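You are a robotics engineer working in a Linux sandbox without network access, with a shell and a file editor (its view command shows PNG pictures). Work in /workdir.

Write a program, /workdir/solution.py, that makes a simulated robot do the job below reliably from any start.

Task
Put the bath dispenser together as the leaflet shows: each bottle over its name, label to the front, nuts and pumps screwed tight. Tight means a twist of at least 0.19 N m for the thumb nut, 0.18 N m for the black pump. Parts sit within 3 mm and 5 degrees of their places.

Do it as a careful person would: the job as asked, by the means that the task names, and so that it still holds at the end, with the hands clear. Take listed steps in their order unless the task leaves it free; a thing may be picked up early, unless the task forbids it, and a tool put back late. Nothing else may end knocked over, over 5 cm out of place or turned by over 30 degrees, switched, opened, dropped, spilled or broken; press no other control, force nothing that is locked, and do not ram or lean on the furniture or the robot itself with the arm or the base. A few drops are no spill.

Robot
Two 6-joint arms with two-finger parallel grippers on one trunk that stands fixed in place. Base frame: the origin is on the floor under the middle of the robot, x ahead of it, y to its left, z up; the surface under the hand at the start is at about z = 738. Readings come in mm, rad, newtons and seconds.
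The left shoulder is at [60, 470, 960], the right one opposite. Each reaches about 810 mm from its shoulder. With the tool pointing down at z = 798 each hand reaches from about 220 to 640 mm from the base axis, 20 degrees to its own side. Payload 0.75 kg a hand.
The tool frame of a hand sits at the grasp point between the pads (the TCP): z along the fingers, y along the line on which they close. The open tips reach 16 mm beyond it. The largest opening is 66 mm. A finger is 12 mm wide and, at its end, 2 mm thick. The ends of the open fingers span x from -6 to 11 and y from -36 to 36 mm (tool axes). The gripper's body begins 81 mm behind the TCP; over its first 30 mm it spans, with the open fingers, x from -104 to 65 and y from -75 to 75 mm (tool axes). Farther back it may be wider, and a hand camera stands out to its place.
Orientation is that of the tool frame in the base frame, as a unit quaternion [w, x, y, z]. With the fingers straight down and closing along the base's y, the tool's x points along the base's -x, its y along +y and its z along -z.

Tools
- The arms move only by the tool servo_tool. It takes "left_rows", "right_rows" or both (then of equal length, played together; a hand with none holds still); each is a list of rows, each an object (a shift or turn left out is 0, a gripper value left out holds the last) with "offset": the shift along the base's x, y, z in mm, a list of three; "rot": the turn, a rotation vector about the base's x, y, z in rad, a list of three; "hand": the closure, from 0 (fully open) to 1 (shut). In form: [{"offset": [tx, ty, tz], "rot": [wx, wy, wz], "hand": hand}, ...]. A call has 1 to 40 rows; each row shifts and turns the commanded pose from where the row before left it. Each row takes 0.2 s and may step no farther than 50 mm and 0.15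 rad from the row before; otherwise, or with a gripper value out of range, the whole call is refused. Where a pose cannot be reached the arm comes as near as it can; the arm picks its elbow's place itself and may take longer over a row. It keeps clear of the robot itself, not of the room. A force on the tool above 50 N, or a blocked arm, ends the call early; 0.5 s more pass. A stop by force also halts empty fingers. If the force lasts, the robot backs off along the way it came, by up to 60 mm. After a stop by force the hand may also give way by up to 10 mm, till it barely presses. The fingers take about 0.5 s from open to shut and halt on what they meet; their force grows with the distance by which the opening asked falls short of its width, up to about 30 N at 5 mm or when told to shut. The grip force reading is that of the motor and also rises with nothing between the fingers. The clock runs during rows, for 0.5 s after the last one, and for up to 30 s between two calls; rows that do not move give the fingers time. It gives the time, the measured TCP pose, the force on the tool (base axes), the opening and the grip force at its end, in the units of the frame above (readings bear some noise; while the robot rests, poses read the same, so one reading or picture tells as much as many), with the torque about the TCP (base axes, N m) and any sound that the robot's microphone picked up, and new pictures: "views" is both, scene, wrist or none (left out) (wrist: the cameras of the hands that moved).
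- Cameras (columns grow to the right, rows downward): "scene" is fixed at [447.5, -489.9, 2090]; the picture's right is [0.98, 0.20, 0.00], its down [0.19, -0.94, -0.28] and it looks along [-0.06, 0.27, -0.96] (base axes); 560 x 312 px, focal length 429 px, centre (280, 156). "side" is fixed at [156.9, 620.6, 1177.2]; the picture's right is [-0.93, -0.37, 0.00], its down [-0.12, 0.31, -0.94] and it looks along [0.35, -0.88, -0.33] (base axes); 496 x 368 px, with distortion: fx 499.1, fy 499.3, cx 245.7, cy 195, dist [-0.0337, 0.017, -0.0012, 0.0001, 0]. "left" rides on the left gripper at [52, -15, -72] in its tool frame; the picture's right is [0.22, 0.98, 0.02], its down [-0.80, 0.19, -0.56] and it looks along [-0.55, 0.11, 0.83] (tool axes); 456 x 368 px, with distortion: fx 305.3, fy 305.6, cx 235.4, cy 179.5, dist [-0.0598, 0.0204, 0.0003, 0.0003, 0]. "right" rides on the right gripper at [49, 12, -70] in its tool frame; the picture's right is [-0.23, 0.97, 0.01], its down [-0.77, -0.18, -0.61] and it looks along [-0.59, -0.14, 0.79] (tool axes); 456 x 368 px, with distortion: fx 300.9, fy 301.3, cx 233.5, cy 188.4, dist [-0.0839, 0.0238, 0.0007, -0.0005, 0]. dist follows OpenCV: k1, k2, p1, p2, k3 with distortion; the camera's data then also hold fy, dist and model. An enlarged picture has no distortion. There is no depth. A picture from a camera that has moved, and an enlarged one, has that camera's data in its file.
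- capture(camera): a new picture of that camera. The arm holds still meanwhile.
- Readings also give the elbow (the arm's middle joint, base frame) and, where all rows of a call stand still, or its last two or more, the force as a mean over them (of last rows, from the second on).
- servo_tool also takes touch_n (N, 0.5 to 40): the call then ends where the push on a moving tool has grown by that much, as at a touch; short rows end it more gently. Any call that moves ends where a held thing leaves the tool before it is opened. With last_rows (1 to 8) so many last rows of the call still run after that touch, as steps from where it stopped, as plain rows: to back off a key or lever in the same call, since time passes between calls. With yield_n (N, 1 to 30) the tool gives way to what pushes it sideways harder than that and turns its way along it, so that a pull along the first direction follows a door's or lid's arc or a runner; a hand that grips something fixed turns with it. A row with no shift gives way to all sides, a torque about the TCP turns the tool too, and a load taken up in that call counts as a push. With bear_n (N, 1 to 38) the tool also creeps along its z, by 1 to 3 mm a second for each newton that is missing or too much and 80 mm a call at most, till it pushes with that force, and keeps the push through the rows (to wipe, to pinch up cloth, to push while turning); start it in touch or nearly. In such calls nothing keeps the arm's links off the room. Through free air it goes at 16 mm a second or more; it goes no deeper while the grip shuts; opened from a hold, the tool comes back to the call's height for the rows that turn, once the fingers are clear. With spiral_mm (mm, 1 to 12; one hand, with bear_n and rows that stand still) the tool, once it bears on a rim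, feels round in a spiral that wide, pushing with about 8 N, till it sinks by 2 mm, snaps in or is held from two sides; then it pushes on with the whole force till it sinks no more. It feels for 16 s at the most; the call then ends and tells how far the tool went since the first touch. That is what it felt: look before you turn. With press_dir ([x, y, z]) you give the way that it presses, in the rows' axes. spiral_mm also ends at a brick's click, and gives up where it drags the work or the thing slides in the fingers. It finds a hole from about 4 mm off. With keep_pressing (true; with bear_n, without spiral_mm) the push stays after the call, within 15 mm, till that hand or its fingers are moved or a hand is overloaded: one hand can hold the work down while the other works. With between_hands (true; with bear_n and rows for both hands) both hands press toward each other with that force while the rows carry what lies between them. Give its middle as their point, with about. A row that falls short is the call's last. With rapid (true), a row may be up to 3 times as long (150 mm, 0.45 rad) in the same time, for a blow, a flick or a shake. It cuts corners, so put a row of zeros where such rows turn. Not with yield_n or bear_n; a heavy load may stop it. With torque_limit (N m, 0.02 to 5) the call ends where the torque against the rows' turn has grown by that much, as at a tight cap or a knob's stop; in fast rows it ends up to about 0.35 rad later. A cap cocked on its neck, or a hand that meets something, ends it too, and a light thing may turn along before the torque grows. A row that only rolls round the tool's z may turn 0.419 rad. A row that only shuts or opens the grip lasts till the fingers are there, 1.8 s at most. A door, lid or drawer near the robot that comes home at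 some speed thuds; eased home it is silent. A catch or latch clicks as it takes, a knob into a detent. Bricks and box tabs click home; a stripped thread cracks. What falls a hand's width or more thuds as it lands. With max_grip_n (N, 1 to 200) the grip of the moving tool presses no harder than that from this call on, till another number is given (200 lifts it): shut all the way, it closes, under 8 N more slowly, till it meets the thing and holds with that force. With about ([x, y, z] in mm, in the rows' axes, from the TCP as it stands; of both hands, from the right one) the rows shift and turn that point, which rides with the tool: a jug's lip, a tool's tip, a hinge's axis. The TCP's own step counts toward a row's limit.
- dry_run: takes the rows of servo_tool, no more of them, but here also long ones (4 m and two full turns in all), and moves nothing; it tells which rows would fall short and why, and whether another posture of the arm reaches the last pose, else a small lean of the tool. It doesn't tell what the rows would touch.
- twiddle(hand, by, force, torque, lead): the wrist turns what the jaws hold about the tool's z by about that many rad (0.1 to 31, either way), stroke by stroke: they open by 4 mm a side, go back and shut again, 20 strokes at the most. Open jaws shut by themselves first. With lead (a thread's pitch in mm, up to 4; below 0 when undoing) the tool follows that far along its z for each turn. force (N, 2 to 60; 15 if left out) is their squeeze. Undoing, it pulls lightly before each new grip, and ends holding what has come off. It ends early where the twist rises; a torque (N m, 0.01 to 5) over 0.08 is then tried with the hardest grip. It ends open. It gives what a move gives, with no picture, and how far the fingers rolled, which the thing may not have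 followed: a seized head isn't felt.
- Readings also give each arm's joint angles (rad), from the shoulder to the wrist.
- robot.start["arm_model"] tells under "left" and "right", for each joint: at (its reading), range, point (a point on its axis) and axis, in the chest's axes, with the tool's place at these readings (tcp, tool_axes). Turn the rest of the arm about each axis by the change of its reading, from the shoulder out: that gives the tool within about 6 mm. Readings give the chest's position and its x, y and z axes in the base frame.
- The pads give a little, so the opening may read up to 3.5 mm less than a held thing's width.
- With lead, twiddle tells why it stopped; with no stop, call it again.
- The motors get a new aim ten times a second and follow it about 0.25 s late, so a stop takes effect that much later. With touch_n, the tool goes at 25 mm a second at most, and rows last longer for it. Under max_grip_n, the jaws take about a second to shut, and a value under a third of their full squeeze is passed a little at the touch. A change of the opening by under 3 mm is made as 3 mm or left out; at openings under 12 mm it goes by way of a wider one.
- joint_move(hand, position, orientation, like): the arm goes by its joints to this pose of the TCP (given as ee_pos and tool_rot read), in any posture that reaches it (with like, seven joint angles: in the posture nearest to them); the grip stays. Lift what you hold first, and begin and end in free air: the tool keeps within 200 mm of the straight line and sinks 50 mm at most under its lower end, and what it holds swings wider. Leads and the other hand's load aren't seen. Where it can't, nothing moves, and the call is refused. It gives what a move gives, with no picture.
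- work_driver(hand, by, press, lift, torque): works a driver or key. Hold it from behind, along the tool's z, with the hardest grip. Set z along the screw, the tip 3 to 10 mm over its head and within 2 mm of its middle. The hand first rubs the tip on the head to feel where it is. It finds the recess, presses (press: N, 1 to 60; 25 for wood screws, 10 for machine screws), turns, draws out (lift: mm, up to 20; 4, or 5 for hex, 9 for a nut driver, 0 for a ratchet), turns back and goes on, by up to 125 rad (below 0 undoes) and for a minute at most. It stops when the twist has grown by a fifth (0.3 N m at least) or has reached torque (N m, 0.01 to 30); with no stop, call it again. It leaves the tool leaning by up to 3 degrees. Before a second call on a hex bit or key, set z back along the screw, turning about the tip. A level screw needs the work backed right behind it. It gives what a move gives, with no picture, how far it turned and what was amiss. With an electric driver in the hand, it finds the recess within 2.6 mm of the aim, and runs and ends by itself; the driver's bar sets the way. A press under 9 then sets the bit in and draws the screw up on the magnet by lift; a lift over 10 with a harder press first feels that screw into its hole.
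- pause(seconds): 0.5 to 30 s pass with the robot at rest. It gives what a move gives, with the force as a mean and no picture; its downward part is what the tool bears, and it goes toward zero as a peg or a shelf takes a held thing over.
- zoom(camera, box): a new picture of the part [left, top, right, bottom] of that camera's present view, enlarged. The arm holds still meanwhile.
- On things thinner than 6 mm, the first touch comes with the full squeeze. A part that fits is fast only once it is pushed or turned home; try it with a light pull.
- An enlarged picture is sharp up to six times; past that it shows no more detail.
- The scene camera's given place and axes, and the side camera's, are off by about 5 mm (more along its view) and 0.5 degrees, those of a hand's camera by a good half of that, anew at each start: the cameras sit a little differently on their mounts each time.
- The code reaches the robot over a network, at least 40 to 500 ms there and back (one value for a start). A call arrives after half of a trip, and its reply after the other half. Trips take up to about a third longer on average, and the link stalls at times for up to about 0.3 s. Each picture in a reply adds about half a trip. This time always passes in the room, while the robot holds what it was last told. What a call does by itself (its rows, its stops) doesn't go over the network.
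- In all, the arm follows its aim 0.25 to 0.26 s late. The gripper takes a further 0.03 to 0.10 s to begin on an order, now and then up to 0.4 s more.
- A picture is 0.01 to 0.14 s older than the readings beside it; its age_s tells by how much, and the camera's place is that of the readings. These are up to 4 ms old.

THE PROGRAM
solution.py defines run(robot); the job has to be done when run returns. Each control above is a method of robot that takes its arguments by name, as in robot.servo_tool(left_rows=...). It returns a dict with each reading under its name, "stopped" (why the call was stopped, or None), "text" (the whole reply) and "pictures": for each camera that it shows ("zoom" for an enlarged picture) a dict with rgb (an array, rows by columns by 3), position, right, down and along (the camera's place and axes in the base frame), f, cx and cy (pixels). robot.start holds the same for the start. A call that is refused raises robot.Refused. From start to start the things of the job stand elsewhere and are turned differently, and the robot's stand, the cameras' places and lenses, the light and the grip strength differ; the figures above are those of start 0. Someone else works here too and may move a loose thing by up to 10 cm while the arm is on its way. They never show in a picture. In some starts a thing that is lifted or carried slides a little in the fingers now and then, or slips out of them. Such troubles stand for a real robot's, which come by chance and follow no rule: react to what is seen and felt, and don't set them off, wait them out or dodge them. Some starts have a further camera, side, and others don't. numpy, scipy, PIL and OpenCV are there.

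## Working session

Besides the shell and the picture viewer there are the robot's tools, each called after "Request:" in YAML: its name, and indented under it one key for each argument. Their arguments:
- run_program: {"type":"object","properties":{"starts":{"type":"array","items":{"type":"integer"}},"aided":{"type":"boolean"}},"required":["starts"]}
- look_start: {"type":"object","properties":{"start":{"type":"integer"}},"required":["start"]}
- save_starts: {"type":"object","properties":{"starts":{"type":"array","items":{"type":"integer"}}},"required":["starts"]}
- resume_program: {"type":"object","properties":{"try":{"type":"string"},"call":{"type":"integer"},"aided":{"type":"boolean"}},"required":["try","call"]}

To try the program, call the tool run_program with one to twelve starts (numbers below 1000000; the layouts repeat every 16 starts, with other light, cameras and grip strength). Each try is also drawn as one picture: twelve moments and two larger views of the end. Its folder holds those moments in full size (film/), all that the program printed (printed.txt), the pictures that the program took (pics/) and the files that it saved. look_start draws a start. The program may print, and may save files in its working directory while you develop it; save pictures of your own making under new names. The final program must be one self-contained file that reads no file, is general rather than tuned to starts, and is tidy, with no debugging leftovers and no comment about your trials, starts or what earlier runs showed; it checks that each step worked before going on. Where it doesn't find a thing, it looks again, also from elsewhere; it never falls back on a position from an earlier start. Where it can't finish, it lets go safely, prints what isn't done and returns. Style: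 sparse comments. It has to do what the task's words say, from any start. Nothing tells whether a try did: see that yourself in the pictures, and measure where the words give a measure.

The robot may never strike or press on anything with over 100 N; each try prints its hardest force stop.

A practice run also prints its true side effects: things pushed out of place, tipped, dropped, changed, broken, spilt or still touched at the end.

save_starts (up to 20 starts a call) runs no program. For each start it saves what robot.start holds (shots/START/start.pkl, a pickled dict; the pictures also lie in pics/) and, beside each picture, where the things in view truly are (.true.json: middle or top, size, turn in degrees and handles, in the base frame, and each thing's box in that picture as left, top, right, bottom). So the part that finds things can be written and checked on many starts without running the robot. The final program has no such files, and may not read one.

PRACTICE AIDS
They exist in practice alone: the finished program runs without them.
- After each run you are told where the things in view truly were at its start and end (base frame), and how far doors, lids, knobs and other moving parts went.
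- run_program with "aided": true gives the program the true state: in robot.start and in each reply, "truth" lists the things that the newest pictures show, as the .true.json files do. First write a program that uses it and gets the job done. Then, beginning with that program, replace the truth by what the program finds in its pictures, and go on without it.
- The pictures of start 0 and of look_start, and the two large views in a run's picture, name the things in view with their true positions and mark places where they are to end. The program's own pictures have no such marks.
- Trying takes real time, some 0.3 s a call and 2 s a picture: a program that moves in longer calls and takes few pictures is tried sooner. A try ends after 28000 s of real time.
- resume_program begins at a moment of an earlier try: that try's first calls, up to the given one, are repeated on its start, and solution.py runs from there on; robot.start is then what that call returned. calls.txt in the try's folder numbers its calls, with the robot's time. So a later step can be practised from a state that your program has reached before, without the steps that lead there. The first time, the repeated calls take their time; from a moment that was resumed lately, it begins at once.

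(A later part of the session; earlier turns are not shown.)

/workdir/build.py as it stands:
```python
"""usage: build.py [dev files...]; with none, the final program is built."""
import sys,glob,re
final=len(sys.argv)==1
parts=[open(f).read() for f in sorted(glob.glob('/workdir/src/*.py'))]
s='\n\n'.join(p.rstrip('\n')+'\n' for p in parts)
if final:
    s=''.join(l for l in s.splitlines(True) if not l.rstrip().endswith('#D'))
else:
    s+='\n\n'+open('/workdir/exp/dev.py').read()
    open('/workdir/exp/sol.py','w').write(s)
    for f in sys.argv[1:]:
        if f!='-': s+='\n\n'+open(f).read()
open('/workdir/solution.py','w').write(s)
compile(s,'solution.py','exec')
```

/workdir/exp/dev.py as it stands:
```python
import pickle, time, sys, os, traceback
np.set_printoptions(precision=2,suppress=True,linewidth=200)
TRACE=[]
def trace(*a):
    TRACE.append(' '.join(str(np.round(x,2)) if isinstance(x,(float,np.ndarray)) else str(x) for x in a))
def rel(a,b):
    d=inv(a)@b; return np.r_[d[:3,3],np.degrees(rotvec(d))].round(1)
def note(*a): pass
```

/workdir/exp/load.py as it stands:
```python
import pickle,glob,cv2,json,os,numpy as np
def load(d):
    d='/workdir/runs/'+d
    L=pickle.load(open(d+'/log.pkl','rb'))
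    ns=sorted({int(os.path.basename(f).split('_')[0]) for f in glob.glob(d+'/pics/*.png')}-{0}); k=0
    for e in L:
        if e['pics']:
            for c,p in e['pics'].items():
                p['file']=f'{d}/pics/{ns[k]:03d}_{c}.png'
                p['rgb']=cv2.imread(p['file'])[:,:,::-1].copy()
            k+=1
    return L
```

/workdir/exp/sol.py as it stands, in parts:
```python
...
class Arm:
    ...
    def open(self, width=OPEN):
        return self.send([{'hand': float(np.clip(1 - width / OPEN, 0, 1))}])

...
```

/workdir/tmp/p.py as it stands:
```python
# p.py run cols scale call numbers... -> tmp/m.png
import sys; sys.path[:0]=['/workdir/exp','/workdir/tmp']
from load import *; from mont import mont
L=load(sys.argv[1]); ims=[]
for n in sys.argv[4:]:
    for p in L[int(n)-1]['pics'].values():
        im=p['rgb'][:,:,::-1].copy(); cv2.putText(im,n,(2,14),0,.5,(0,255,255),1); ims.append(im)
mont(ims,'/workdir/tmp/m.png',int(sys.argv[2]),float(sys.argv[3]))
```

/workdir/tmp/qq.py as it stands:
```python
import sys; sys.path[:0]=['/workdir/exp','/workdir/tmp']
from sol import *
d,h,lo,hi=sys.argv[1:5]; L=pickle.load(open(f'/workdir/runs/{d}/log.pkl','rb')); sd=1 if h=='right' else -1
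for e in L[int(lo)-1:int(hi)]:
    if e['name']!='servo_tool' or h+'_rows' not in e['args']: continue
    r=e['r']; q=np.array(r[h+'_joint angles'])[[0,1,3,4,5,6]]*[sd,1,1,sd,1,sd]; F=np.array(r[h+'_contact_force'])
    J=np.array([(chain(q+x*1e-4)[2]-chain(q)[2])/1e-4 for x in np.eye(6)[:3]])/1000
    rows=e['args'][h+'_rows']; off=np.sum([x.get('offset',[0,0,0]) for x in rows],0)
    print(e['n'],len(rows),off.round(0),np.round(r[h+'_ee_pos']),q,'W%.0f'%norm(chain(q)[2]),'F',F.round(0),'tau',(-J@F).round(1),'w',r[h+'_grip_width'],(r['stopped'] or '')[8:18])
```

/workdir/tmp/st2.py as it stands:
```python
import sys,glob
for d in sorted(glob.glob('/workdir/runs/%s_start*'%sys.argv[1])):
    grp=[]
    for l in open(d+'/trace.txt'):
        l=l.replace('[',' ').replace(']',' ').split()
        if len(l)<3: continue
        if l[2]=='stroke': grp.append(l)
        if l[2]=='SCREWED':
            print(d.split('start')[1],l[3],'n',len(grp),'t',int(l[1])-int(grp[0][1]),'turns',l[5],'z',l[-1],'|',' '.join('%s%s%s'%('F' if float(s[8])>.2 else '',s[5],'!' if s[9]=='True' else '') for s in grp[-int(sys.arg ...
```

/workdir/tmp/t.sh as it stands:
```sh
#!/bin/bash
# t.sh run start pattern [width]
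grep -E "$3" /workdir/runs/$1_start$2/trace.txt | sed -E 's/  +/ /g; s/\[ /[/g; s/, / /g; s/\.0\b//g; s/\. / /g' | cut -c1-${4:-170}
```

Request:
run_program:
  starts: [36,38,43,45,47,49,51,53,55]
  aided: true

```text
start 36: the program ran to its end; ended at 1529 s after 807 calls; force stops 35, the hardest at 50 N; side effects: none; picture: runs/025_start36/film.png
truly, at the start (base frame, mm): shampoo bottle middle [513.0, 313.0, 814.0], turned -68.0 degrees; conditioner bottle middle [568.0, 248.0, 814.0], turned -58.0 degrees; body wash bottle middle [400.0, 34.0, 814.0], turned 82.0 degrees; locking plate middle [613.0, 12.0, 761.0], turned -73.0 degrees; thumb nut middle [615.0, -173.0, 755.0], turned -25.0 degrees; thumb nut middle [526.0, -239.0, 755.0], turned -67.0 degrees; black pump middle [444.0, -362.0, 830.0], turned 4.0 degrees; black pump middle [522.0, -356.0, 830.0], turned 11.0 degrees; black pump middle [597.0, -351.0, 830.0], turned 4.0 degrees; slate dispenser stand middle [510.0, -36.0, 816.0], turned -82.0 degrees; plate rest middle [610.0, 16.0, 752.0], turned -76.0 degrees; pump block middle [520.0, -348.0, 800.0], turned -86.0 degrees
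truly, at the end (base frame, mm): shampoo bottle middle [500.0, 38.0, 829.0], turned -82.0 degrees; conditioner bottle middle [511.0, -36.0, 829.0], turned -82.0 degrees; body wash bottle middle [657.0, -108.0, 772.0], turned -89.0 degrees; locking plate middle [660.0, 16.0, 757.0], turned -48.0 degrees; thumb nut middle [615.0, -173.0, 755.0], turned -25.0 degrees; thumb nut middle [526.0, -239.0, 755.0], turned -67.0 degrees; black pump middle [444.0, -362.0, 830.0], turned 4.0 degrees; black pump middle [522.0, -356.0, 830.0], turned 11.0 degrees; black pump middle [597.0, -351.0, 830.0], turned 4.0 degrees
Trying again: the arm was stopped on its way
Trying again: the arm was stopped on its way
Trying again: the arm was stopped on its way
Trying again: the arm was stopped on its way
Trying again: the bottle slipped out of the fingers
Trying again: the arm was stopped on its way
Trying again: the bottle is out of reach
Trying again: the arm was stopped on its way
Trying again: the bottle is out of reach
Trying again: the bottle is out of reach
Trying again: the bottle is out of reach
Trying again: the bottle is out of reach
Trying again: the bottle is out of reach
Trying again: the bottle is out of reach
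Not done: the bottle could not be fitted. Still to be fitted: bottle, plate, nut, nut, pump, pump, pump
real 1681

start 38: the program ran to its end; ended at 4233 s after 1605 calls; force stops 0; side effects: disp pump2 is still touched; picture: runs/025_start38/film.png
truly, at the start (base frame, mm): shampoo bottle middle [426.0, 269.0, 806.0], turned -83.0 degrees; conditioner bottle middle [662.0, 243.0, 806.0], turned 100.0 degrees; body wash bottle middle [524.0, 323.0, 806.0], turned 25.0 degrees; locking plate middle [644.0, -56.0, 756.0], turned 100.0 degrees; thumb nut middle [371.0, -192.0, 750.0], turned -79.0 degrees; thumb nut middle [493.0, -177.0, 750.0], turned -132.0 degrees; black pump middle [463.0, -271.0, 821.0], turned -9.0 degrees; black pump middle [534.0, -282.0, 821.0], turned -9.0 degrees; black pump middle [604.0, -293.0, 821.0], turned -9.0 degrees; slate dispenser stand middle [486.0, 12.0, 807.0], turned -71.0 degrees
truly, at the end (base frame, mm): shampoo bottle middle [442.0, 46.0, 819.0], turned -83.0 degrees; conditioner bottle middle [448.0, -22.0, 819.0], turned -83.0 degrees; body wash bottle middle [457.0, -90.0, 819.0], turned -83.0 degrees; locking plate middle [449.0, -22.0, 859.0], turned 97.0 degrees; thumb nut middle [435.0, 93.0, 869.0], turned -107.0 degrees; thumb nut middle [463.0, -137.0, 869.0], turned 129.0 degrees; black pump middle [449.0, 49.0, 845.0], turned 111.0 degrees; black pump middle [533.0, -287.0, 821.0], turned -7.0 degrees; black pump middle [185.0, 241.0, 760.0], turned 37.0 degrees
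Trying again: the plate slipped out of the fingers
Trying again: the plate slipped out of the fingers
Trying again: the stand has moved
Trying again: the pump is not where it was
Trying again: the pump is not where it was
Trying again: the pump is not where it was
Trying again: the pump did not stay as it was put
Trying again: the pump is out of reach
Trying again: the pump is out of reach
Trying again: the pump is out of reach
Trying again: the pump is out of reach
Trying again: the pump is out of reach
Trying again: the pump is out of reach
Not done: the pump could not be fitted. Still to be fitted: pump, pump, pump
real 5124

start 43: the program ran to its end; ended at 3052 s after 1852 calls; force stops 0; side effects: none; picture: runs/025_start43/film.png
truly, at the start (base frame, mm): shampoo bottle middle [444.0, 94.0, 800.0], turned -117.0 degrees; conditioner bottle middle [597.0, 217.0, 800.0], turned -65.0 degrees; body wash bottle middle [497.0, 385.0, 800.0], turned 54.0 degrees; locking plate middle [632.0, -80.0, 748.0], turned -109.0 degrees; thumb nut middle [397.0, -229.0, 742.0], turned -82.0 degrees; thumb nut middle [493.0, -231.0, 742.0], turned -118.0 degrees; black pump middle [341.0, -312.0, 815.0], turned -20.0 degrees; black pump middle [411.0, -338.0, 815.0], turned -20.0 degrees; black pump middle [481.0, -364.0, 815.0], turned -16.0 degrees; pump block middle [414.0, -331.0, 786.0], turned -110.0 degrees; slate dispenser stand middle [518.0, -45.0, 801.0], turned -99.0 degrees; plate rest middle [628.0, -79.0, 740.0], turned -87.0 degrees
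truly, at the end (base frame, mm): shampoo bottle middle [535.0, 24.0, 814.0], turned -106.0 degrees; conditioner bottle middle [517.0, -45.0, 814.0], turned -107.0 degrees; body wash bottle middle [500.0, -115.0, 814.0], turned -107.0 degrees; locking plate middle [517.0, -45.0, 855.0], turned -105.0 degrees; thumb nut middle [548.0, 72.0, 866.0], turned 64.0 degrees; thumb nut middle [487.0, -162.0, 866.0], turned -96.0 degrees; black pump middle [543.0, 21.0, 841.0], turned 69.0 degrees; black pump middle [524.0, -49.0, 841.0], turned 62.0 degrees; black pump middle [492.0, -112.0, 841.0], turned -110.0 degrees
Trying again: something is under the hand
Trying again: the plate slipped out of the fingers
Trying again: the nut slipped out of the fingers
Trying again: something is under the hand
Trying again: the pump does not go in
Trying again: something is under the hand
Trying again: the fingers missed the pump
The dispenser is assembled.
real 3811

start 45: the program ran to its end; ended at 2744 s after 1327 calls; force stops 26, the hardest at 50 N; side effects: none; picture: runs/025_start45/film.png
truly, at the start (base frame, mm): shampoo bottle middle [612.0, 149.0, 814.0], turned -108.0 degrees; conditioner bottle middle [503.0, 152.0, 814.0], turned -118.0 degrees; body wash bottle middle [358.0, 211.0, 814.0], turned -51.0 degrees; locking plate middle [587.0, -117.0, 760.0], turned 60.0 degrees; thumb nut middle [379.0, -166.0, 754.0], turned -179.0 degrees; thumb nut middle [467.0, -240.0, 754.0], turned -58.0 degrees; black pump middle [432.0, -358.0, 830.0], turned -17.0 degrees; black pump middle [506.0, -380.0, 830.0], turned -17.0 degrees; black pump middle [579.0, -402.0, 830.0], turned -17.0 degrees; slate dispenser stand middle [461.0,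 -50.0, 816.0], turned -89.0 degrees; pump block middle [508.0, -372.0, 800.0], turned -107.0 degrees
truly, at the end (base frame, mm): shampoo bottle middle [452.0, 29.0, 828.0], turned -70.0 degrees; conditioner bottle middle [476.0, -41.0, 828.0], turned -71.0 degrees; body wash bottle middle [500.0, -111.0, 828.0], turned -71.0 degrees; locking plate middle [476.0, -40.0, 871.0], turned 109.0 degrees; thumb nut middle [436.0, 78.0, 882.0], turned 113.0 degrees; thumb nut middle [516.0, -158.0, 882.0], turned -9.0 degrees; black pump middle [449.0, 37.0, 857.0], turned -158.0 degrees; black pump middle [506.0, -380.0, 830.0], turned -17.0 degrees; black pump middle [579.0, -402.0, 830.0], turned -17.0 degrees
Trying again: the stand has moved
Trying again: the pump is out of reach
Trying again: the pump is out of reach
Trying again: the pump is out of reach
Trying again: the pump is out of reach
Trying again: the pump is out of reach
Trying again: the arm was stopped on its way
Trying again: the arm was stopped on its way
Trying again: the arm was stopped on its way
Trying again: the arm was stopped on its way
Trying again: the arm was stopped on its way
Not done: the pump could not be fitted. Still to be fitted: pump, pump, pump
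real 3205

start 47: the program ran to its end; ended at 2423 s after 1217 calls; force stops 0; side effects: none; picture: runs/025_start47/film.png
truly, at the start (base frame, mm): shampoo bottle middle [570.0, 239.0, 799.0], turned -65.0 degrees; conditioner bottle middle [513.0, 416.0, 799.0], turned 124.0 degrees; body wash bottle middle [375.0, 164.0, 799.0], turned 46.0 degrees; locking plate middle [608.0, 50.0, 752.0], turned 88.0 degrees; thumb nut middle [487.0, -242.0, 745.0], turned -69.0 degrees; thumb nut middle [454.0, -182.0, 745.0], turned -115.0 degrees; black pump middle [605.0, -297.0, 814.0], turned 39.0 degrees; black pump middle [660.0, -254.0, 814.0], turned 39.0 degrees; black pump middle [714.0, -211.0, 814.0], turned 39.0 degrees; slate dispenser stand middle [468.0, 6.0, 801.0], turned -96.0 degrees
truly, at the end (base frame, mm): shampoo bottle middle [474.0, 73.0, 812.0], turned -98.0 degrees; conditioner bottle middle [468.0, 7.0, 812.0], turned -97.0 degrees; body wash bottle middle [462.0, -59.0, 812.0], turned -97.0 degrees; locking plate middle [468.0, 6.0, 851.0], turned -95.0 degrees; thumb nut middle [457.0, -105.0, 861.0], turned 87.0 degrees; thumb nut middle [479.0, 119.0, 861.0], turned 51.0 degrees; black pump middle [481.0, 75.0, 838.0], turned 101.0 degrees; black pump middle [474.0, 10.0, 838.0], turned 115.0 degrees; black pump middle [468.0, -56.0, 838.0], turned 116.0 degrees
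Trying again: the plate did not follow
The dispenser is assembled.
real 2950

start 49: the program ran to its end; ended at 444 s after 340 calls; force stops 0; side effects: disp yoke is still touched; picture: runs/025_start49/film.png
truly, at the start (base frame, mm): shampoo bottle middle [636.0, 143.0, 808.0], turned -92.0 degrees; conditioner bottle middle [545.0, 273.0, 808.0], turned -67.0 degrees; body wash bottle middle [379.0, 121.0, 808.0], turned -179.0 degrees; locking plate middle [596.0, -80.0, 754.0], turned -97.0 degrees; thumb nut middle [358.0, -300.0, 748.0], turned -58.0 degrees; thumb nut middle [492.0, -284.0, 748.0], turned -99.0 degrees; black pump middle [443.0, -405.0, 824.0], turned 8.0 degrees; black pump middle [519.0, -394.0, 824.0], turned 8.0 degrees; black pump middle [595.0, -384.0, 824.0], turned 8.0 degrees; slate dispenser stand middle [478.0, -83.0, 810.0], turned -107.0 degrees; plate rest middle [591.0, -81.0, 746.0], turned -111.0 degrees; pump block middle [518.0, -386.0, 794.0], turned -82.0 degrees; leaflet middle [749.0, -93.0, 863.0], turned -100.0 degrees
truly, at the end (base frame, mm): shampoo bottle middle [500.0, -13.0, 822.0], turned -107.0 degrees; conditioner bottle middle [478.0, -84.0, 822.0], turned -108.0 degrees; body wash bottle middle [455.0, -153.0, 822.0], turned -107.0 degrees; locking plate middle [595.0, -80.0, 789.0], turned -96.0 degrees; thumb nut middle [358.0, -300.0, 748.0], turned -58.0 degrees; thumb nut middle [492.0, -284.0, 748.0], turned -99.0 degrees; black pump middle [443.0, -405.0, 824.0], turned 8.0 degrees; black pump middle [519.0, -394.0, 824.0], turned 8.0 degrees; black pump middle [595.0, -384.0, 824.0], turned 8.0 degrees; plate rest middle [591.0, -81.0, 746.0], turned -111.0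 degrees; slate dispenser stand middle [478.0, -83.0, 810.0], turned -107.0 degrees; leaflet middle [749.0, -93.0, 863.0], turned -100.0 degrees; pump block middle [518.0, -386.0, 794.0], turned -82.0 degrees
ne 175, in sample
    return cv2.remap(image, uv[..., 0], uv[..., 1], cv2.INTER_LINEAR)
           ~~~~~~~~~^^^^^^^^^^^^^^^^^^^^^^^^^^^^^^^^^^^^^^^^^^^^^^^^^
cv2.error: OpenCV(4.12.0) /io/opencv/modules/imgproc/src/imgwarp.cpp:1703: error: (-215:Assertion failed) !_map1.empty() in function 'remap'


real 458

start 51: the program ran to its end; ended at 2393 s after 1402 calls; force stops 0; side effects: none; picture: runs/025_start51/film.png
truly, at the start (base frame, mm): shampoo bottle middle [352.0, 32.0, 814.0], turned -113.0 degrees; conditioner bottle middle [530.0, 339.0, 814.0], turned -124.0 degrees; body wash bottle middle [542.0, 212.0, 814.0], turned 120.0 degrees; locking plate middle [602.0, -56.0, 764.0], turned -107.0 degrees; thumb nut middle [340.0, -161.0, 757.0], turned -79.0 degrees; thumb nut middle [369.0, -211.0, 757.0], turned -56.0 degrees; black pump middle [394.0, -385.0, 829.0], turned 4.0 degrees; black pump middle [467.0, -380.0, 829.0], turned 4.0 degrees; black pump middle [540.0, -375.0, 829.0], turned 4.0 degrees; slate dispenser stand middle [481.0, -64.0, 816.0], turned -106.0 degrees; plate rest middle [597.0, -60.0, 756.0], turned -116.0 degrees; pump block middle [467.0, -373.0, 801.0], turned -86.0 degrees
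truly, at the end (base frame, mm): shampoo bottle middle [500.0, 4.0, 828.0], turned -108.0 degrees; conditioner bottle middle [481.0, -63.0, 828.0], turned -108.0 degrees; body wash bottle middle [461.0, -130.0, 828.0], turned -108.0 degrees; locking plate middle [480.0, -63.0, 869.0], turned -106.0 degrees; thumb nut middle [514.0, 51.0, 879.0], turned 72.0 degrees; thumb nut middle [448.0, -177.0, 879.0], turned 171.0 degrees; black pump middle [502.0, -3.0, 855.0], turned 15.0 degrees; black pump middle [487.0, -67.0, 855.0], turned 55.0 degrees; black pump middle [465.0, -137.0, 855.0], turned 27.0 degrees
Trying again: the bottle slid through the fingers
The dispenser is assembled.
real 2920

start 53: the program ran to its end; ended at 2060 s after 1247 calls; force stops 0; side effects: none; picture: runs/025_start53/film.png
truly, at the start (base frame, mm): shampoo bottle middle [597.0, 70.0, 809.0], turned -138.0 degrees; conditioner bottle middle [535.0, 178.0, 809.0], turned -102.0 degrees; body wash bottle middle [368.0, 116.0, 809.0], turned 87.0 degrees; locking plate middle [596.0, -119.0, 759.0], turned -88.0 degrees; thumb nut middle [370.0, -250.0, 753.0], turned -95.0 degrees; thumb nut middle [453.0, -302.0, 753.0], turned -137.0 degrees; black pump middle [338.0, -382.0, 823.0], turned -17.0 degrees; black pump middle [404.0, -407.0, 823.0], turned -21.0 degrees; black pump middle [471.0, -433.0, 823.0], turned -21.0 degrees; pump block middle [407.0, -400.0, 795.0], turned -111.0 degrees; slate dispenser stand middle [468.0, -108.0, 810.0], turned -82.0 degrees; plate rest middle [594.0, -117.0, 751.0], turned -99.0 degrees
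truly, at the end (base frame, mm): shampoo bottle middle [460.0, -42.0, 822.0], turned -84.0 degrees; conditioner bottle middle [470.0, -110.0, 822.0], turned -84.0 degrees; body wash bottle middle [479.0, -178.0, 822.0], turned -84.0 degrees; locking plate middle [468.0, -109.0, 862.0], turned -82.0 degrees; thumb nut middle [453.0, 5.0, 872.0], turned -103.0 degrees; thumb nut middle [486.0, -225.0, 872.0], turned 130.0 degrees; black pump middle [467.0, -45.0, 848.0], turned 67.0 degrees; black pump middle [465.0, -116.0, 848.0], turned -40.0 degrees; black pump middle [486.0, -180.0, 848.0], turned 71.0 degrees
Trying again: the fingers missed the pump
The dispenser is assembled.
real 2477

start 55: the program ran to its end; ended at 2951 s after 1541 calls; force stops 1, the hardest at 50 N; side effects: none; picture: runs/025_start55/film.png
truly, at the start (base frame, mm): shampoo bottle middle [555.0, 299.0, 807.0], turned -6.0 degrees; conditioner bottle middle [521.0, 369.0, 807.0], turned -54.0 degrees; body wash bottle middle [392.0, 174.0, 807.0], turned -94.0 degrees; locking plate middle [655.0, 85.0, 756.0], turned 81.0 degrees; thumb nut middle [454.0, -215.0, 749.0], turned -121.0 degrees; thumb nut middle [660.0, -200.0, 749.0], turned -87.0 degrees; black pump middle [422.0, -338.0, 822.0], turned 16.0 degrees; black pump middle [493.0, -319.0, 822.0], turned 10.0 degrees; black pump middle [564.0, -298.0, 822.0], turned 16.0 degrees; pump block middle [491.0, -311.0, 793.0], turned -74.0 degrees; slate dispenser stand middle [530.0, -18.0, 808.0], turned -99.0 degrees
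truly, at the end (base frame, mm): shampoo bottle middle [539.0, 52.0, 820.0], turned -101.0 degrees; conditioner bottle middle [529.0, -18.0, 820.0], turned -101.0 degrees; body wash bottle middle [518.0, -87.0, 820.0], turned -101.0 degrees; locking plate middle [527.0, -18.0, 861.0], turned 81.0 degrees; thumb nut middle [547.0, 101.0, 872.0], turned -29.0 degrees; thumb nut middle [510.0, -136.0, 872.0], turned 161.0 degrees; black pump middle [546.0, 48.0, 847.0], turned 60.0 degrees; black pump middle [536.0, -18.0, 847.0], turned 87.0 degrees; black pump middle [515.0, -94.0, 847.0], turned -24.0 degrees
Trying again: something is under the hand
The dispenser is assembled.
real 3381
```

```bash
cd /workdir; python3 build.py -; tail -32 runs/025_start49/trace.txt | grep -v '\^\^' | cut -c1-150; python3 tmp/st2.py 025 8
```

```text
  File "solution.py", line 2047, in carry
    self.lift(arm, grasp)
  File "solution.py", line 1799, in lift
    self.look_at_load(arm)
  File "solution.py", line 1740, in look_at_load
    if not self.look(arm, part, spread=IN_HAND, guesses=slides + swings, pivot=pivot):
  File "solution.py", line 1729, in look
    found = self.locate(thing, views, **options)
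  File "solution.py", line 1713, in locate
    share, count = fit(trial, views, others, spread, pivot)
  File "solution.py", line 2184, in fit
    T=thing.T; r=_fit(thing,views,others,spread,pivot,*a,**k)
  File "solution.py", line 615, in fit
    points, along = seen_edges(view, thing, others)
  File "solution.py", line 578, in seen_edges
    keep = view.shows(points)
  File "solution.py", line 202, in shows
    return sample(self.valid, uv)[0] > 0
  File "solution.py", line 175, in sample
    return cv2.remap(image, uv[..., 0], uv[..., 1], cv2.INTER_LINEAR)
cv2.error: OpenCV(4.12.0) /io/opencv/modules/imgproc/src/imgwarp.cpp:1703: error: (-215:Assertion failed) !_map1.empty() in function 'remap'


38 nut n 16 t 296 turns 7.22 z 125.06 | 214 214 215 215 17! F4! F0! F0!
38 nut n 25 t 396 turns 7.27 z 125.04 | 131 130 112! F0! F0! F21 F0! F10!
43 nut n 28 t 373 turns 5.62 z 125.96 | 100 19! F25 F23! F0! F21 F0! F3!
43 nut n 13 t 198 turns 5.57 z 126.14 | 215 214 215 215 71! F1! F0! F0!
43 pump n 16 t 316 turns 2.25 z 132.63 | 80 55 100 35 83! F1! F0! F0!
43 pump n 12 t 418 turns 0.01 z 132.73 | 45 110 120 105 1! F0! F1! F3!
43 pump n 7 t 168 turns 2.25 z 132.45 | 215 215 215 165! F1! F0! F0!
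45 nut n 27 t 441 turns 5.51 z 125.59 | 18! F25 F25 F25 36! F1! F0! F3!
45 nut n 15 t 263 turns 5.53 z 125.34 | 207! F25 F25 F25 180! F17! F4! F3!
47 nut n 13 t 234 turns 5.7 z 125.65 | 215 215 215 215 92! F4! F1! F22!
47 nut n 14 t 246 turns 5.77 z 126.27 | 214 215 214 96! F25 F1! F22! F2!
47 pump n 9 t 247 turns 2.08 z 132.13 | 155 160 160 160 69! F1! F5! F22!
47 pump n 15 t 368 turns 2.18 z 132.6 | 9! F23 F0! F22 F15! F3! F23 F6!
47 pump n 9 t 222 turns 2.0 z 132.57 | 140 140 74 140 131! F0! F14! F2!
51 nut n 34 t 510 turns 6.27 z 125.71 | F23 F1! F8! F24 F24 F9! F24 F1!
51 nut n 20 t 290 turns 5.98 z 125.55 | F22 F25 F3! F23 F0! F4! F23 F2!
51 pump n 11 t 245 turns 1.84 z 132.4 | 100 90 100 70 11! F1! F12! F2!
51 pump n 10 t 204 turns 1.85 z 131.86 | 75 130 140 55! F22 F-2! F0! F-0!
51 pump n 7 t 141 turns 1.84 z 131.77 | 215 215 214 16! F1! F0! F0!
53 nut n 20 t 243 turns 5.06 z 125.43 | 111 111 110 110 43! F12! F1! F0!
53 nut n 12 t 194 turns 5.23 z 125.26 | 215 215 215 215 130! F12! F22! F1!
53 pump n 15 t 386 turns 0.22 z 132.14 | F10! 1! F4! F23 F1! F5! F23 F23!
53 pump n 6 t 121 turns 1.78 z 132.2 | 215 215 203! F10! F0! F0!
53 pump n 7 t 143 turns 1.85 z 131.53 | 215 215 202! F23 F0! F7! F3!
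55 nut n 30 t 429 turns 5.68 z 125.35 | 105 106 106 49! F22 F0! F0! F0!
55 nut n 15 t 241 turns 5.66 z 126.01 | 215 215 51! F25 F24 F5! F1! F0!
55 pump n 20 t 433 turns 2.35 z 132.37 | F25 F24 F25 44 96! F2! F1! F4!
55 pump n 19 t 485 turns 0.98 z 132.56 | 50 110 35 90 46! F11! F8! F3!
55 pump n 11 t 257 turns 2.32 z 132.63 | 75 139 139 80 33! F4! F1! F0!
```

```bash
cd /workdir && for s in 38 45; do n=$(grep -m1 'TROUBLE the stand' runs/025_start$s/trace.txt | cut -d' ' -f1); echo == $s $n; tmp/t.sh 025 $s 'LEG|TROUBLE|stroke|PECK|stir|SEATED|locate|!!|settle' 140 | awk -v n=$n '$1>n-30 && $1<=n' | tail -22; done
```

```text
== 38 1104
1075 2131 settle 0.6 1.5
1077 2143 stroke pump left 21 of 25 0.26 False tw 0.62 w 29.2 [6.9 -7.6 -2.2] [1.32 2.19 -0.2 ] z 131.97
1082 2149 locate pump 0.84 [1.7 1.1 -0.3 0 -0 2.2]
1083 2151 settle 2.4 -4.5
1084 2152 settle 1.3 -0.9
1085 2154 settle 0.9 -0.8
1087 2157 !! stopped in row 5 (left hand): the torque grew by the amount asked; the commanded pose is now the measured one | 
1087 2157 stroke pump left 0 of 25 0.26 True tw 0.08 w 29.2 [9 -9.3 4.1] [0.36 0.3 0.04] z 131.49
1092 2163 locate pump 0.87 [-0.1 0 0.1 0 0 -0.2]
1093 2165 settle 1.3 -5.3
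1094 2167 settle 1.3 2.5
1095 2168 settle 1 0.7
1097 2184 stroke pump left 21 of 25 0.26 False tw 0.65 w 29.2 [-15.5 13.9 -0.5] [2.33 2.51 0.32] z 131.61
1102 2190 locate pump 0.86 [1.6 2 -0.1 0 -0 3.1]
1104 2190 locate stand 0.24 LOST
1104 2190 TROUBLE the stand has moved
== 45 999
971 1820 stroke pump left 25 of 25 0.26 False tw 0.06 w 31.3 [-3.9 3.3 1 ] [0.41 -0.34 -0.15] z 132.97
976 1827 locate pump 0.86 [-0.1 0.2 -0.1 0 -0 -0.7]
977 1829 settle 2.1 -5.4
978 1830 settle 1.8 1.5
979 1832 settle 0.7 -0.8
981 1840 !! stopped in row 18 (left hand): the torque grew by the amount asked; the commanded pose is now the measured one | 
981 1840 stroke pump left 29 of 65 0.15 True tw 0.06 w 31.3 [7.6 -8.2 3 ] [0.69 0.54 -0.39] z 132.7
986 1846 locate pump 0.85 [0.8 0.9 -0.1 0 0 -0.9]
987 1848 settle 2 -9.4
988 1849 settle 1.4 0.8
989 1850 settle 0.9 2.3
990 1852 settle 1.2 1.4
992 1856 !! stopped in row 10 (left hand): the torque grew by the amount asked; the commanded pose is now the measured one | 
992 1856 stroke pump left 1 of 25 0.26 True tw 0.17 w 30.4 [4.3 -3.9 0.4] [2.5 1.35 -0.16] z 132.42
997 1861 locate pump 0.57 [1.3 3 0.1 -0 -0 1.5]
999 1861 locate stand 0.24 LOST
999 1861 TROUBLE the stand has moved
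```

```bash
cd /workdir && tmp/t.sh 025 38 'LEG pump|stroke pump|locate stand' 140 | awk '$1>880 && $1<=1104' | tail -26; tmp/t.sh 025 45 'LEG|TROUBLE|stroke|check stand|check pump|locate stand|REFOUND|TRUE' 140 | awk '$1>930 && $1<=1130' | head -40
```

```text
951 1801 locate stand 0.58 [1.6 0.7 0 0 -0 -0.3]
951 1801 LEG pump right lean 50 w 30.36 [0 0 8.52] [470.22 -262.3 842.73] [471.35 78.47 873.97] tilt [0 0.] margin 8
970 1848 locate stand 0.66 [-0.2 -0 -0 0 -0 0 ]
981 1862 locate stand 0.68 [0 0 -0 0 -0 0.]
1001 1919 stroke pump left 170 of 170 0.15 False tw -0.03 w 29.2 [-3.2 2.8 3.4] [0.64 0.48 -1.53] z 137.85
1010 1945 stroke pump left 65 of 65 0.15 False tw 0.09 w 29.2 [-18.6 15.5 0.2] [-0.91 -0.16 -0.57] z 136.42
1020 1969 stroke pump left 18 of 170 0.15 True tw 0 w 29.2 [4.7 -4.1 2.3] [-0.09 0.94 -0.26] z 135.78
1031 1998 stroke pump left 149 of 150 0.15 False tw 0.08 w 29.2 [-19.2 16.1 0.4] [-0.06 0.79 -0.71] z 135.81
1042 2043 stroke pump left 170 of 170 0.15 False tw 0.04 w 28.8 [-18.3 16.6 -0.5] [0.01 0.46 -1.26] z 134.46
1054 2091 stroke pump left 169 of 170 0.15 False tw 0.12 w 29 [-18.4 14.7 0.8] [-1.16 0.34 -1.14] z 132.89
1064 2116 stroke pump left 15 of 170 0.15 True tw -0.01 w 29.2 [-2.7 1.9 -0.4] [0.47 1.49 0.03] z 131.6
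1077 2143 stroke pump left 21 of 25 0.26 False tw 0.62 w 29.2 [6.9 -7.6 -2.2] [1.32 2.19 -0.2 ] z 131.97
1087 2157 stroke pump left 0 of 25 0.26 True tw 0.08 w 29.2 [9 -9.3 4.1] [0.36 0.3 0.04] z 131.49
1097 2184 stroke pump left 21 of 25 0.26 False tw 0.65 w 29.2 [-15.5 13.9 -0.5] [2.33 2.51 0.32] z 131.61
1104 2190 locate stand 0.24 LOST
934 1724 stroke pump left 95 of 95 0.15 False tw 0.12 w 31.3 [-16.7 15.9 0.4] [0.38 0.63 -0.56] z 134.16
943 1745 stroke pump left 13 of 130 0.15 True tw -0.13 w 31.3 [-3.6 5.1 -0.4] [-0.25 -0.05 0.29] z 133.38
952 1771 stroke pump left 25 of 25 0.26 False tw 0.06 w 31.3 [12.2 -15.9 0.2] [-0.42 -0.4 -1 ] z 133.5
961 1796 stroke pump left 25 of 25 0.26 False tw 0 w 31.3 [12.9 -15.7 -0.6] [1.33 -0.53 -0.27] z 133.17
971 1820 stroke pump left 25 of 25 0.26 False tw 0.06 w 31.3 [-3.9 3.3 1 ] [0.41 -0.34 -0.15] z 132.97
981 1840 stroke pump left 29 of 65 0.15 True tw 0.06 w 31.3 [7.6 -8.2 3 ] [0.69 0.54 -0.39] z 132.7
992 1856 stroke pump left 1 of 25 0.26 True tw 0.17 w 30.4 [4.3 -3.9 0.4] [2.5 1.35 -0.16] z 132.42
999 1861 locate stand 0.24 LOST
999 1861 TROUBLE the stand has moved
1011 1868 check stand 0.19 0.57 [2.4 -0.9 -0 -0 0 1.4]
1011 1868 locate stand 0.18 LOST
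1011 1868 check pump 0.54 0.56 [-0.1 -0.1 0 -0 -0 0.3]
1011 1868 check pump 0.54 0.53 [0 -0.1 0 -0 -0 0.1]
1018 1915 REFOUND pump 0.53 3 [449.09 34.9 901.96] 0 0
1018 1915 TRUE ([448 44 857] 0 [790 923])
1018 1915 TROUBLE the pump is out of reach
1030 1945 check stand 0.2 0.19 [2.6 -0.8 -0 -0 0 1.3]
1030 1945 locate stand 0.18 LOST
1030 1945 check pump 0.54 0.54 [-0.1 -0.1 0 -0 -0 0.2]
1030 1945 check pump 0.54 0.54 [0 -0.1 0 -0 -0 0.1]
1036 1970 REFOUND pump 0.64 3 [448.95 34.84 902.41] 0 0
1036 1970 TRUE ([448 44 857] 0 [790 923])
1036 1970 TROUBLE the pump is out of reach
1051 2005 check stand 0.19 0.2 [2.5 -0.9 -0 -0 0 1.3]
1051 2005 locate stand 0.18 LOST
1051 2005 check pump 0.54 0.54 [-0.1 -0.1 0 -0 -0 0.3]
1051 2005 check pump 0.54 0.54 [0 -0.1 0 -0 -0 0.1]
1057 2030 REFOUND pump 0.63 3 [450.05 34.2 902.36] 0 0
1057 2030 TRUE ([448 44 857] 0 [790 923])
1057 2030 TROUBLE the pump is out of reach
1072 2064 check stand 0.19 0.19 [2.6 -0.9 -0 -0 0 1.3]
1072 2064 locate stand 0.18 LOST
1072 2064 check pump 0.54 0.54 [-0.1 -0.1 0 -0 -0 0.3]
1072 2064 check pump 0.54 0.54 [0 -0.1 0 -0 -0 0.1]
1078 2090 REFOUND pump 0.64 3 [450.29 34.21 902.43] 0 0
1078 2090 TRUE ([448 44 857] 0 [790 923])
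1078 2090 TROUBLE the pump is out of reach
1093 2124 check stand 0.18 0.19 [2.5 -0.9 -0 -0 0 1.3]
1093 2124 locate stand 0.18 LOST
1093 2124 check pump 0.54 0.54 [-0.1 -0.1 0 -0 -0 0.3]
```

```bash
cd /workdir && cat > tmp/tt.py <<'E'
import sys,pickle
d,word,lo,hi=sys.argv[1:5]; L=pickle.load(open(f'/workdir/runs/{d}/log.pkl','rb')); last=None
for e in L[int(lo)-1:int(hi)]:
    t=[(t['centre'],t['yaw'],t['tilt']) for t in e['r'].get('truth',[]) if word in t['name']]
    if t and t!=last: print(e['n'],str(t).replace('.0','').replace(',',''),end='; '); last=t
print()
E
python3 tmp/tt.py 025_start45 stand 100 1327;  python3 tmp/tt.py 025_start45 shampoo 900 1327; python3 tmp/qq.py 025_start45 left 980 999 | sed -E 's/  +/ /g; s/\[ /[/g; s/\. / /g'; python3 tmp/tt.py 025_start38 stand 100 1327;  python3 tmp/tt.py 025_start38 shampoo 1000 1327; python3 tmp/p.py 025_start45 4 1 986 994 997 999
```

```text
107 [([461 -50 816] -89 0)]; 422 [([461 -50 816] -88 0)]; 453 [([461 -50 816] -89 0)]; 454 [([461 -50 816] -88 0)]; 470 [([461 -50 816] -89 0)]; 477 [([462 -51 816] -89 0)]; 561 [([461 -51 816] -89 0)]; 562 [([462 -51 816] -89 0)]; 569 [([461 -51 816] -89 0)]; 584 [([462 -51 816] -89 0)]; 697 [([463 -51 816] -89 0)]; 745 [([463 -50 816] -89 0)]; 993 [([462 -50 816] -88 0)]; 995 [([453 -39 816] -87 0)]; 1132 [([439 -11 833] -88 7)]; 1133 [([447 -15 845] -86 12)]; 1134 [([453 -18 844] -85 12)]; 1135 [([456 -23 829] -83 5)]; 1136 [([452 -20 817] -81 0)]; 1137 [([452 -20 816] -81 0)]; 1172 [([445 5 837] -84 9)]; 1173 [([446 7 849] -84 14)]; 1174 [([446 10 855] -87 17)]; 1175 [([446 7 848] -86 14)]; 1176 [([445 8 834] -84 7)]; 1177 [([445 4 833] -83 7)]; 1178 [([444 4 832] -83 7)]; 1179 [([445 3 830] -83 6)]; 1180 [([444 0 823] -81 6)]; 1181 [([444 -1 820] -80 6)]; 1183 [([443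 -1 820] -80 5)]; 1184 [([443 -5 816] -82 1)]; 1186 [([441 -4 816] -81 0)]; 1187 [([440 1 816] -82 0)]; 1215 [([427 14 835] -83 8)]; 1216 [([425 16 848] -88 14)]; 1217 [([425 25 868] -87 23)]; 1220 [([425 20 854] -90 17)]; 1221 [([412 2 841] -92 11)]; 1222 [([410 -3 835] -93 8)]; 1223 [([406 -8 831] -92 6)]; 1224 [([406 -10 830] -92 6)]; 1225 [([407 -12 825] -92 4)]; 1226 [([407 -14 823] -92 3)]; 1227 [([408 -17 817] -91 0)]; 1228 [([408 -18 816] -91 0)]; 1261 [([396 11 853] -93 15)]; 1264 [([418 31 871] -84 26)]; 1265 [([429 9 863] -80 22)]; 1266 [([466 -8 877] -72 29)]; 1269 [([466 -9 877] -72 29)]; 1271 [([471 -17 859] -72 19)]; 1272 [([467 -27 848] -75 14)]; 1273 [([467 -34 841] -76 10)]; 1274 [([469 -44 828] -76 5)]; 1275 [([469 -45 826] -76 4)]; 1276 [([469 -46 825] -76 4)]; 1277 [([470 -49 818] -76 1)]; 1278 [([470 -50 816] -76 0)]; 1313 [([465 -33 824] -75 3)]; 1314 [([468 -30 839] -73 10)]; 1315 [([471 -34 837] -73 9)]; 1316 [([469 -31 843] -73 12)]; 1317 [([472 -34 835] -73 8)]; 1318 [([476 -38 817] -72 1)]; 1319 [([476 -40 816] -71 0)]; 
900 [([460 24 828] -89 0)]; 901 [([461 24 829] -90 0)]; 902 [([462 24 829] -90 1)]; 903 [([461 24 828] -90 0)]; 910 [([461 23 828] -90 0)]; 911 [([462 23 828] -90 0)]; 912 [([461 24 829] -91 0)]; 913 [([461 23 828] -91 0)]; 922 [([461 23 828] -90 0)]; 923 [([461 24 829] -91 0)]; 924 [([461 24 828] -89 0)]; 933 [([460 24 828] -89 0)]; 934 [([460 24 829] -89 0)]; 935 [([460 24 828] -89 0)]; 951 [([460 25 829] -89 0)]; 952 [([461 24 829] -89 0)]; 953 [([461 23 828] -89 0)]; 960 [([461 24 828] -89 0)]; 961 [([462 23 829] -89 0)]; 962 [([462 23 828] -89 0)]; 970 [([462 23 829] -89 0)]; 972 [([462 23 828] -89 0)]; 981 [([462 23 829] -91 1)]; 982 [([461 23 828] -90 0)]; 991 [([461 24 829] -90 0)]; 992 [([462 24 829] -91 1)]; 993 [([459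 24 829] -90 1)]; 995 [([449 36 828] -88 0)]; 1132 [([437 61 856] -87 7)]; 1133 [([442 55 874] -85 12)]; 1134 [([446 53 872] -85 12)]; 1135 [([448 49 849] -83 5)]; 1136 [([442 54 831] -81 0)]; 1137 [([442 52 829] -81 0)]; 1140 [([442 52 828] -81 0)]; 1142 [([442 52 829] -81 0)]; 1143 [([442 52 828] -81 0)]; 1172 [([437 76 862] -84 9)]; 1173 [([439 75 881] -85 15)]; 1174 [([441 77 890] -87 18)]; 1175 [([441 76 879] -87 14)]; 1176 [([438 80 856] -84 8)]; 1177 [([437 76 854] -83 8)]; 1178 [([436 76 853] -83 7)]; 1179 [([436 75 849] -83 7)]; 1180 [([434 73 838] -81 7)]; 1181 [([433 72 833] -80 7)]; 1183 [([433 71 833] -80 6)]; 1184 [([434 68 830] -82 2)]; 1186 [([429 70 829] -82 0)]; 1187 [([429 73 828] -81 0)]; 1215 [([418 85 858] -83 8)]; 1216 [([422 85 880] -88 14)]; 1217 [([422 89 909] -88 22)]; 1220 [([426 87 888] -90 17)]; 1221 [([415 72 869] -92 11)]; 1222 [([414 69 859] -93 8)]; 1223 [([410 63 853] -92 7)]; 1224 [([410 62 851] -92 7)]; 1225 [([409 60 844] -92 5)]; 1226 [([410 59 839] -92 4)]; 1227 [([410 56 830] -91 1)]; 1228 [([410 55 829] -91 1)]; 1232 [([410 56 828] -91 0)]; 1260 [([410 56 829] -91 0)]; 1261 [([399 79 885] -93 14)]; 1264 [([410 93 917] -84 25)]; 1265 [([417 73 904] -80 21)]; 1266 [([447 48 925] -72 28)]; 1271 [([449 46 897] -71 19)]; 1272 [([450 41 879] -75 13)]; 1273 [([450 34 868] -75 10)]; 1274 [([452 27 848] -75 5)]; 1275 [([451 26 845] -75 4)]; 1276 [([452 25 843] -75 4)]; 1277 [([452 23 833] -75 1)]; 1278 [([452 22 829] -75 0)]; 1279 [([453 22 829] -75 0)]; 1280 [([453 20 829] -76 0)]; 1281 [([452 20 829] -76 1)]; 1283 [([452 21 828] -76 0)]; 1312 [([453 21 828] -76 0)]; 1313 [([446 38 841] -75 3)]; 1314 [([447 37 864] -73 10)]; 1315 [([450 34 862] -73 9)]; 1316 [([448 36 872] -73 12)]; 1317 [([451 35 858] -72 8)]; 1318 [([452 32 831] -72 1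)]; 1319 [([452 30 829] -71 1)]; 1321 [([453 29 829] -70 1)]; 1324 [([453 29 829] -71 1)]; 1325 [([452 29 828] -70 0)]; 
980 1 [0 0 0] [462 24 903.] [-0.87 0.71 1.05 0.12 1.04 -0.24] W551 F [6 -8 0.] tau [0.3 -1.2 0.6] w 31.3 
981 34 [-0 1 -15.] [464 25 902.] [-0.8 0.73 1.02 -0.11 1.08 0.41] W555 F [8 -8 3.] tau [0.1 0.2 1.5] w 31.3 in row 18 
982 1 [0 0 0] [463 25 902.] [-0.8 0.73 1.02 -0.12 1.08 0.41] W555 F [3 -4 0.] tau [0.4 -0.5 0.4] w 48.4 
984 5 [-1 6 69.] [461 29 955.] [-0.8 0.66 0.96 -0.1 1.19 0.4 ] W562 F [2 -2 -7.] tau [-0.2 -4.2 -2.1] w 48.4 
985 4 [-3 3 -31.] [459 33 945.] [-0.8 0.66 1 -0.11 1.17 0.43] W558 F [-9 8 -1.] tau [0.4 1.5 -0.7] w 48.4 
987 4 [1 -7 -40.] [463 27 910.] [-0.8 0.71 1.03 -0.11 1.09 0.43] W554 F [2 -1 4.] tau [-0.3 1.9 1.3] w 48.4 
988 2 [-2 -1 -9.] [461 27 900.] [-0.8 0.72 1.05 -0.11 1.06 0.44] W551 F [3 -2 5.] tau [-0.2 2 1.6] w 48.4 
989 2 [1 -3 3.] [460 26 898.] [-0.8 0.72 1.05 -0.12 1.07 0.44] W552 F [-14 14 -2.] tau [-0.1 1.4 -1.7] w 48.4 
990 2 [2 -0 11.] [460 25 899.] [-0.8 0.72 1.05 -0.12 1.06 0.44] W552 F [3 -4 -1.] tau [0.2 -1.3 -0 ] w 48.4 
991 1 [0 0 0] [460 26 899.] [-0.8 0.72 1.04 -0.12 1.07 0.44] W552 F [-8 7 -0.] tau [0.3 1.2 -0.7] w 30.7 
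992 38 [0 1 -11.] [463 27 900.] [-0.79 0.73 1.02 -0.15 1.09 0.48] W555 F [4 -4 0.] tau [-0.2 -0.5 0.4] w 30.4 in row 10 
993 1 [0 0 0] [466 30 899.] [-0.78 0.73 1.02 -0.15 1.09 0.48] W555 F [3 -2 -1.] tau [-0.2 -1 -0.1] w 48.4 
995 5 [0 6 69.] [463 31 956.] [-0.78 0.67 0.95 -0.14 1.2 0.46] W563 F [0 0 -6.] tau [-0.2 -3 -1.7] w 48.4 
996 4 [-6 1 -31.] [460 34 944.] [-0.79 0.66 1 -0.12 1.17 0.42] W557 F [5 -3 4.] tau [-0.7 1.3 1.5] w 48.4 
110 [([486 12 807] -71 0)]; 131 [([485 12 807] -71 0)]; 132 [([486 12 807] -71 0)]; 293 [([486 12 807] -72 0)]; 294 [([486 12 807] -71 0)]; 400 [([486 12 807] -72 0)]; 448 [([485 13 807] -72 0)]; 450 [([484 14 807] -72 0)]; 529 [([484 14 807] -71 0)]; 543 [([485 13 807] -72 0)]; 564 [([486 13 807] -72 0)]; 565 [([486 14 807] -72 0)]; 571 [([485 14 807] -72 0)]; 579 [([486 13 807] -72 0)]; 587 [([486 14 807] -72 0)]; 600 [([485 14 807] -72 0)]; 610 [([486 13 807] -72 0)]; 762 [([487 13 807] -72 0)]; 763 [([486 13 807] -72 0)]; 780 [([487 13 807] -72 0)]; 788 [([486 13 807] -72 0)]; 803 [([487 13 807] -72 0)]; 811 [([487 12 807] -72 0)]; 817 [([487 13 807] -71 0)]; 818 [([487 12 807] -72 0)]; 825 [([487 12 807] -71 0)]; 834 [([487 12 807] -72 0)]; 835 [([487 12 807] -71 0)]; 841 [([488 13 807] -71 0)]; 842 [([487 12 807] -71 0)]; 860 [([487 12 807] -72 0)]; 867 [([487 12 807] -71 0)]; 875 [([488 12 807] -71 0)]; 886 [([487 12 807] -71 0)]; 893 [([488 12 807] -71 0)]; 917 [([487 12 807] -72 0)]; 929 [([488 12 807] -72 0)]; 930 [([487 12 807] -72 0)]; 1077 [([466 10 807] -91 0)]; 1097 [([445 16 807] -111 0)]; 1125 [([445 15 807] -111 0)]; 1128 [([441 16 807] -109 0)]; 1141 [([486 17 807] -93 0)]; 1145 [([507 -8 807] -82 0)]; 1148 [([504 -8 807] -81 0)]; 1189 [([511 -24 807] -79 0)]; 1216 [([511 -23 807] -79 0)]; 1217 [([509 -20 807] -79 0)];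 1224 [([509 -18 807] -79 0)]; 1228 [([470 -97 807] -70 0)]; 
1000 [([466 77 819] -73 0)]; 1001 [([467 77 819] -72 0)]; 1010 [([466 77 819] -73 0)]; 1020 [([466 77 819] -74 0)]; 1031 [([467 77 819] -74 0)]; 1032 [([466 77 819] -74 0)]; 1040 [([467 77 819] -73 0)]; 1041 [([467 77 819] -74 0)]; 1051 [([466 77 820] -72 1)]; 1052 [([466 77 820] -73 1)]; 1053 [([466 77 819] -74 0)]; 1064 [([466 78 819] -75 1)]; 1065 [([466 77 819] -74 0)]; 1076 [([466 77 819] -74 1)]; 1077 [([468 78 819] -94 0)]; 1097 [([470 80 819] -113 0)]; 1125 [([469 79 820] -113 1)]; 1126 [([469 78 820] -113 1)]; 1128 [([463 81 819] -109 0)]; 1141 [([488 85 819] -93 0)]; 1144 [([498 61 819] -83 0)]; 1145 [([497 61 819] -83 0)]; 1148 [([492 60 819] -81 0)]; 1188 [([497 43 819] -79 0)]; 1192 [([499 44 819] -79 0)]; 1216 [([498 46 819] -79 0)]; 1217 [([496 48 819] -79 0)]; 1224 [([496 50 819] -79 0)]; 1228 [([446 -34 819] -71 1)]; 1231 [([445 -33 819] -71 0)]; 
```

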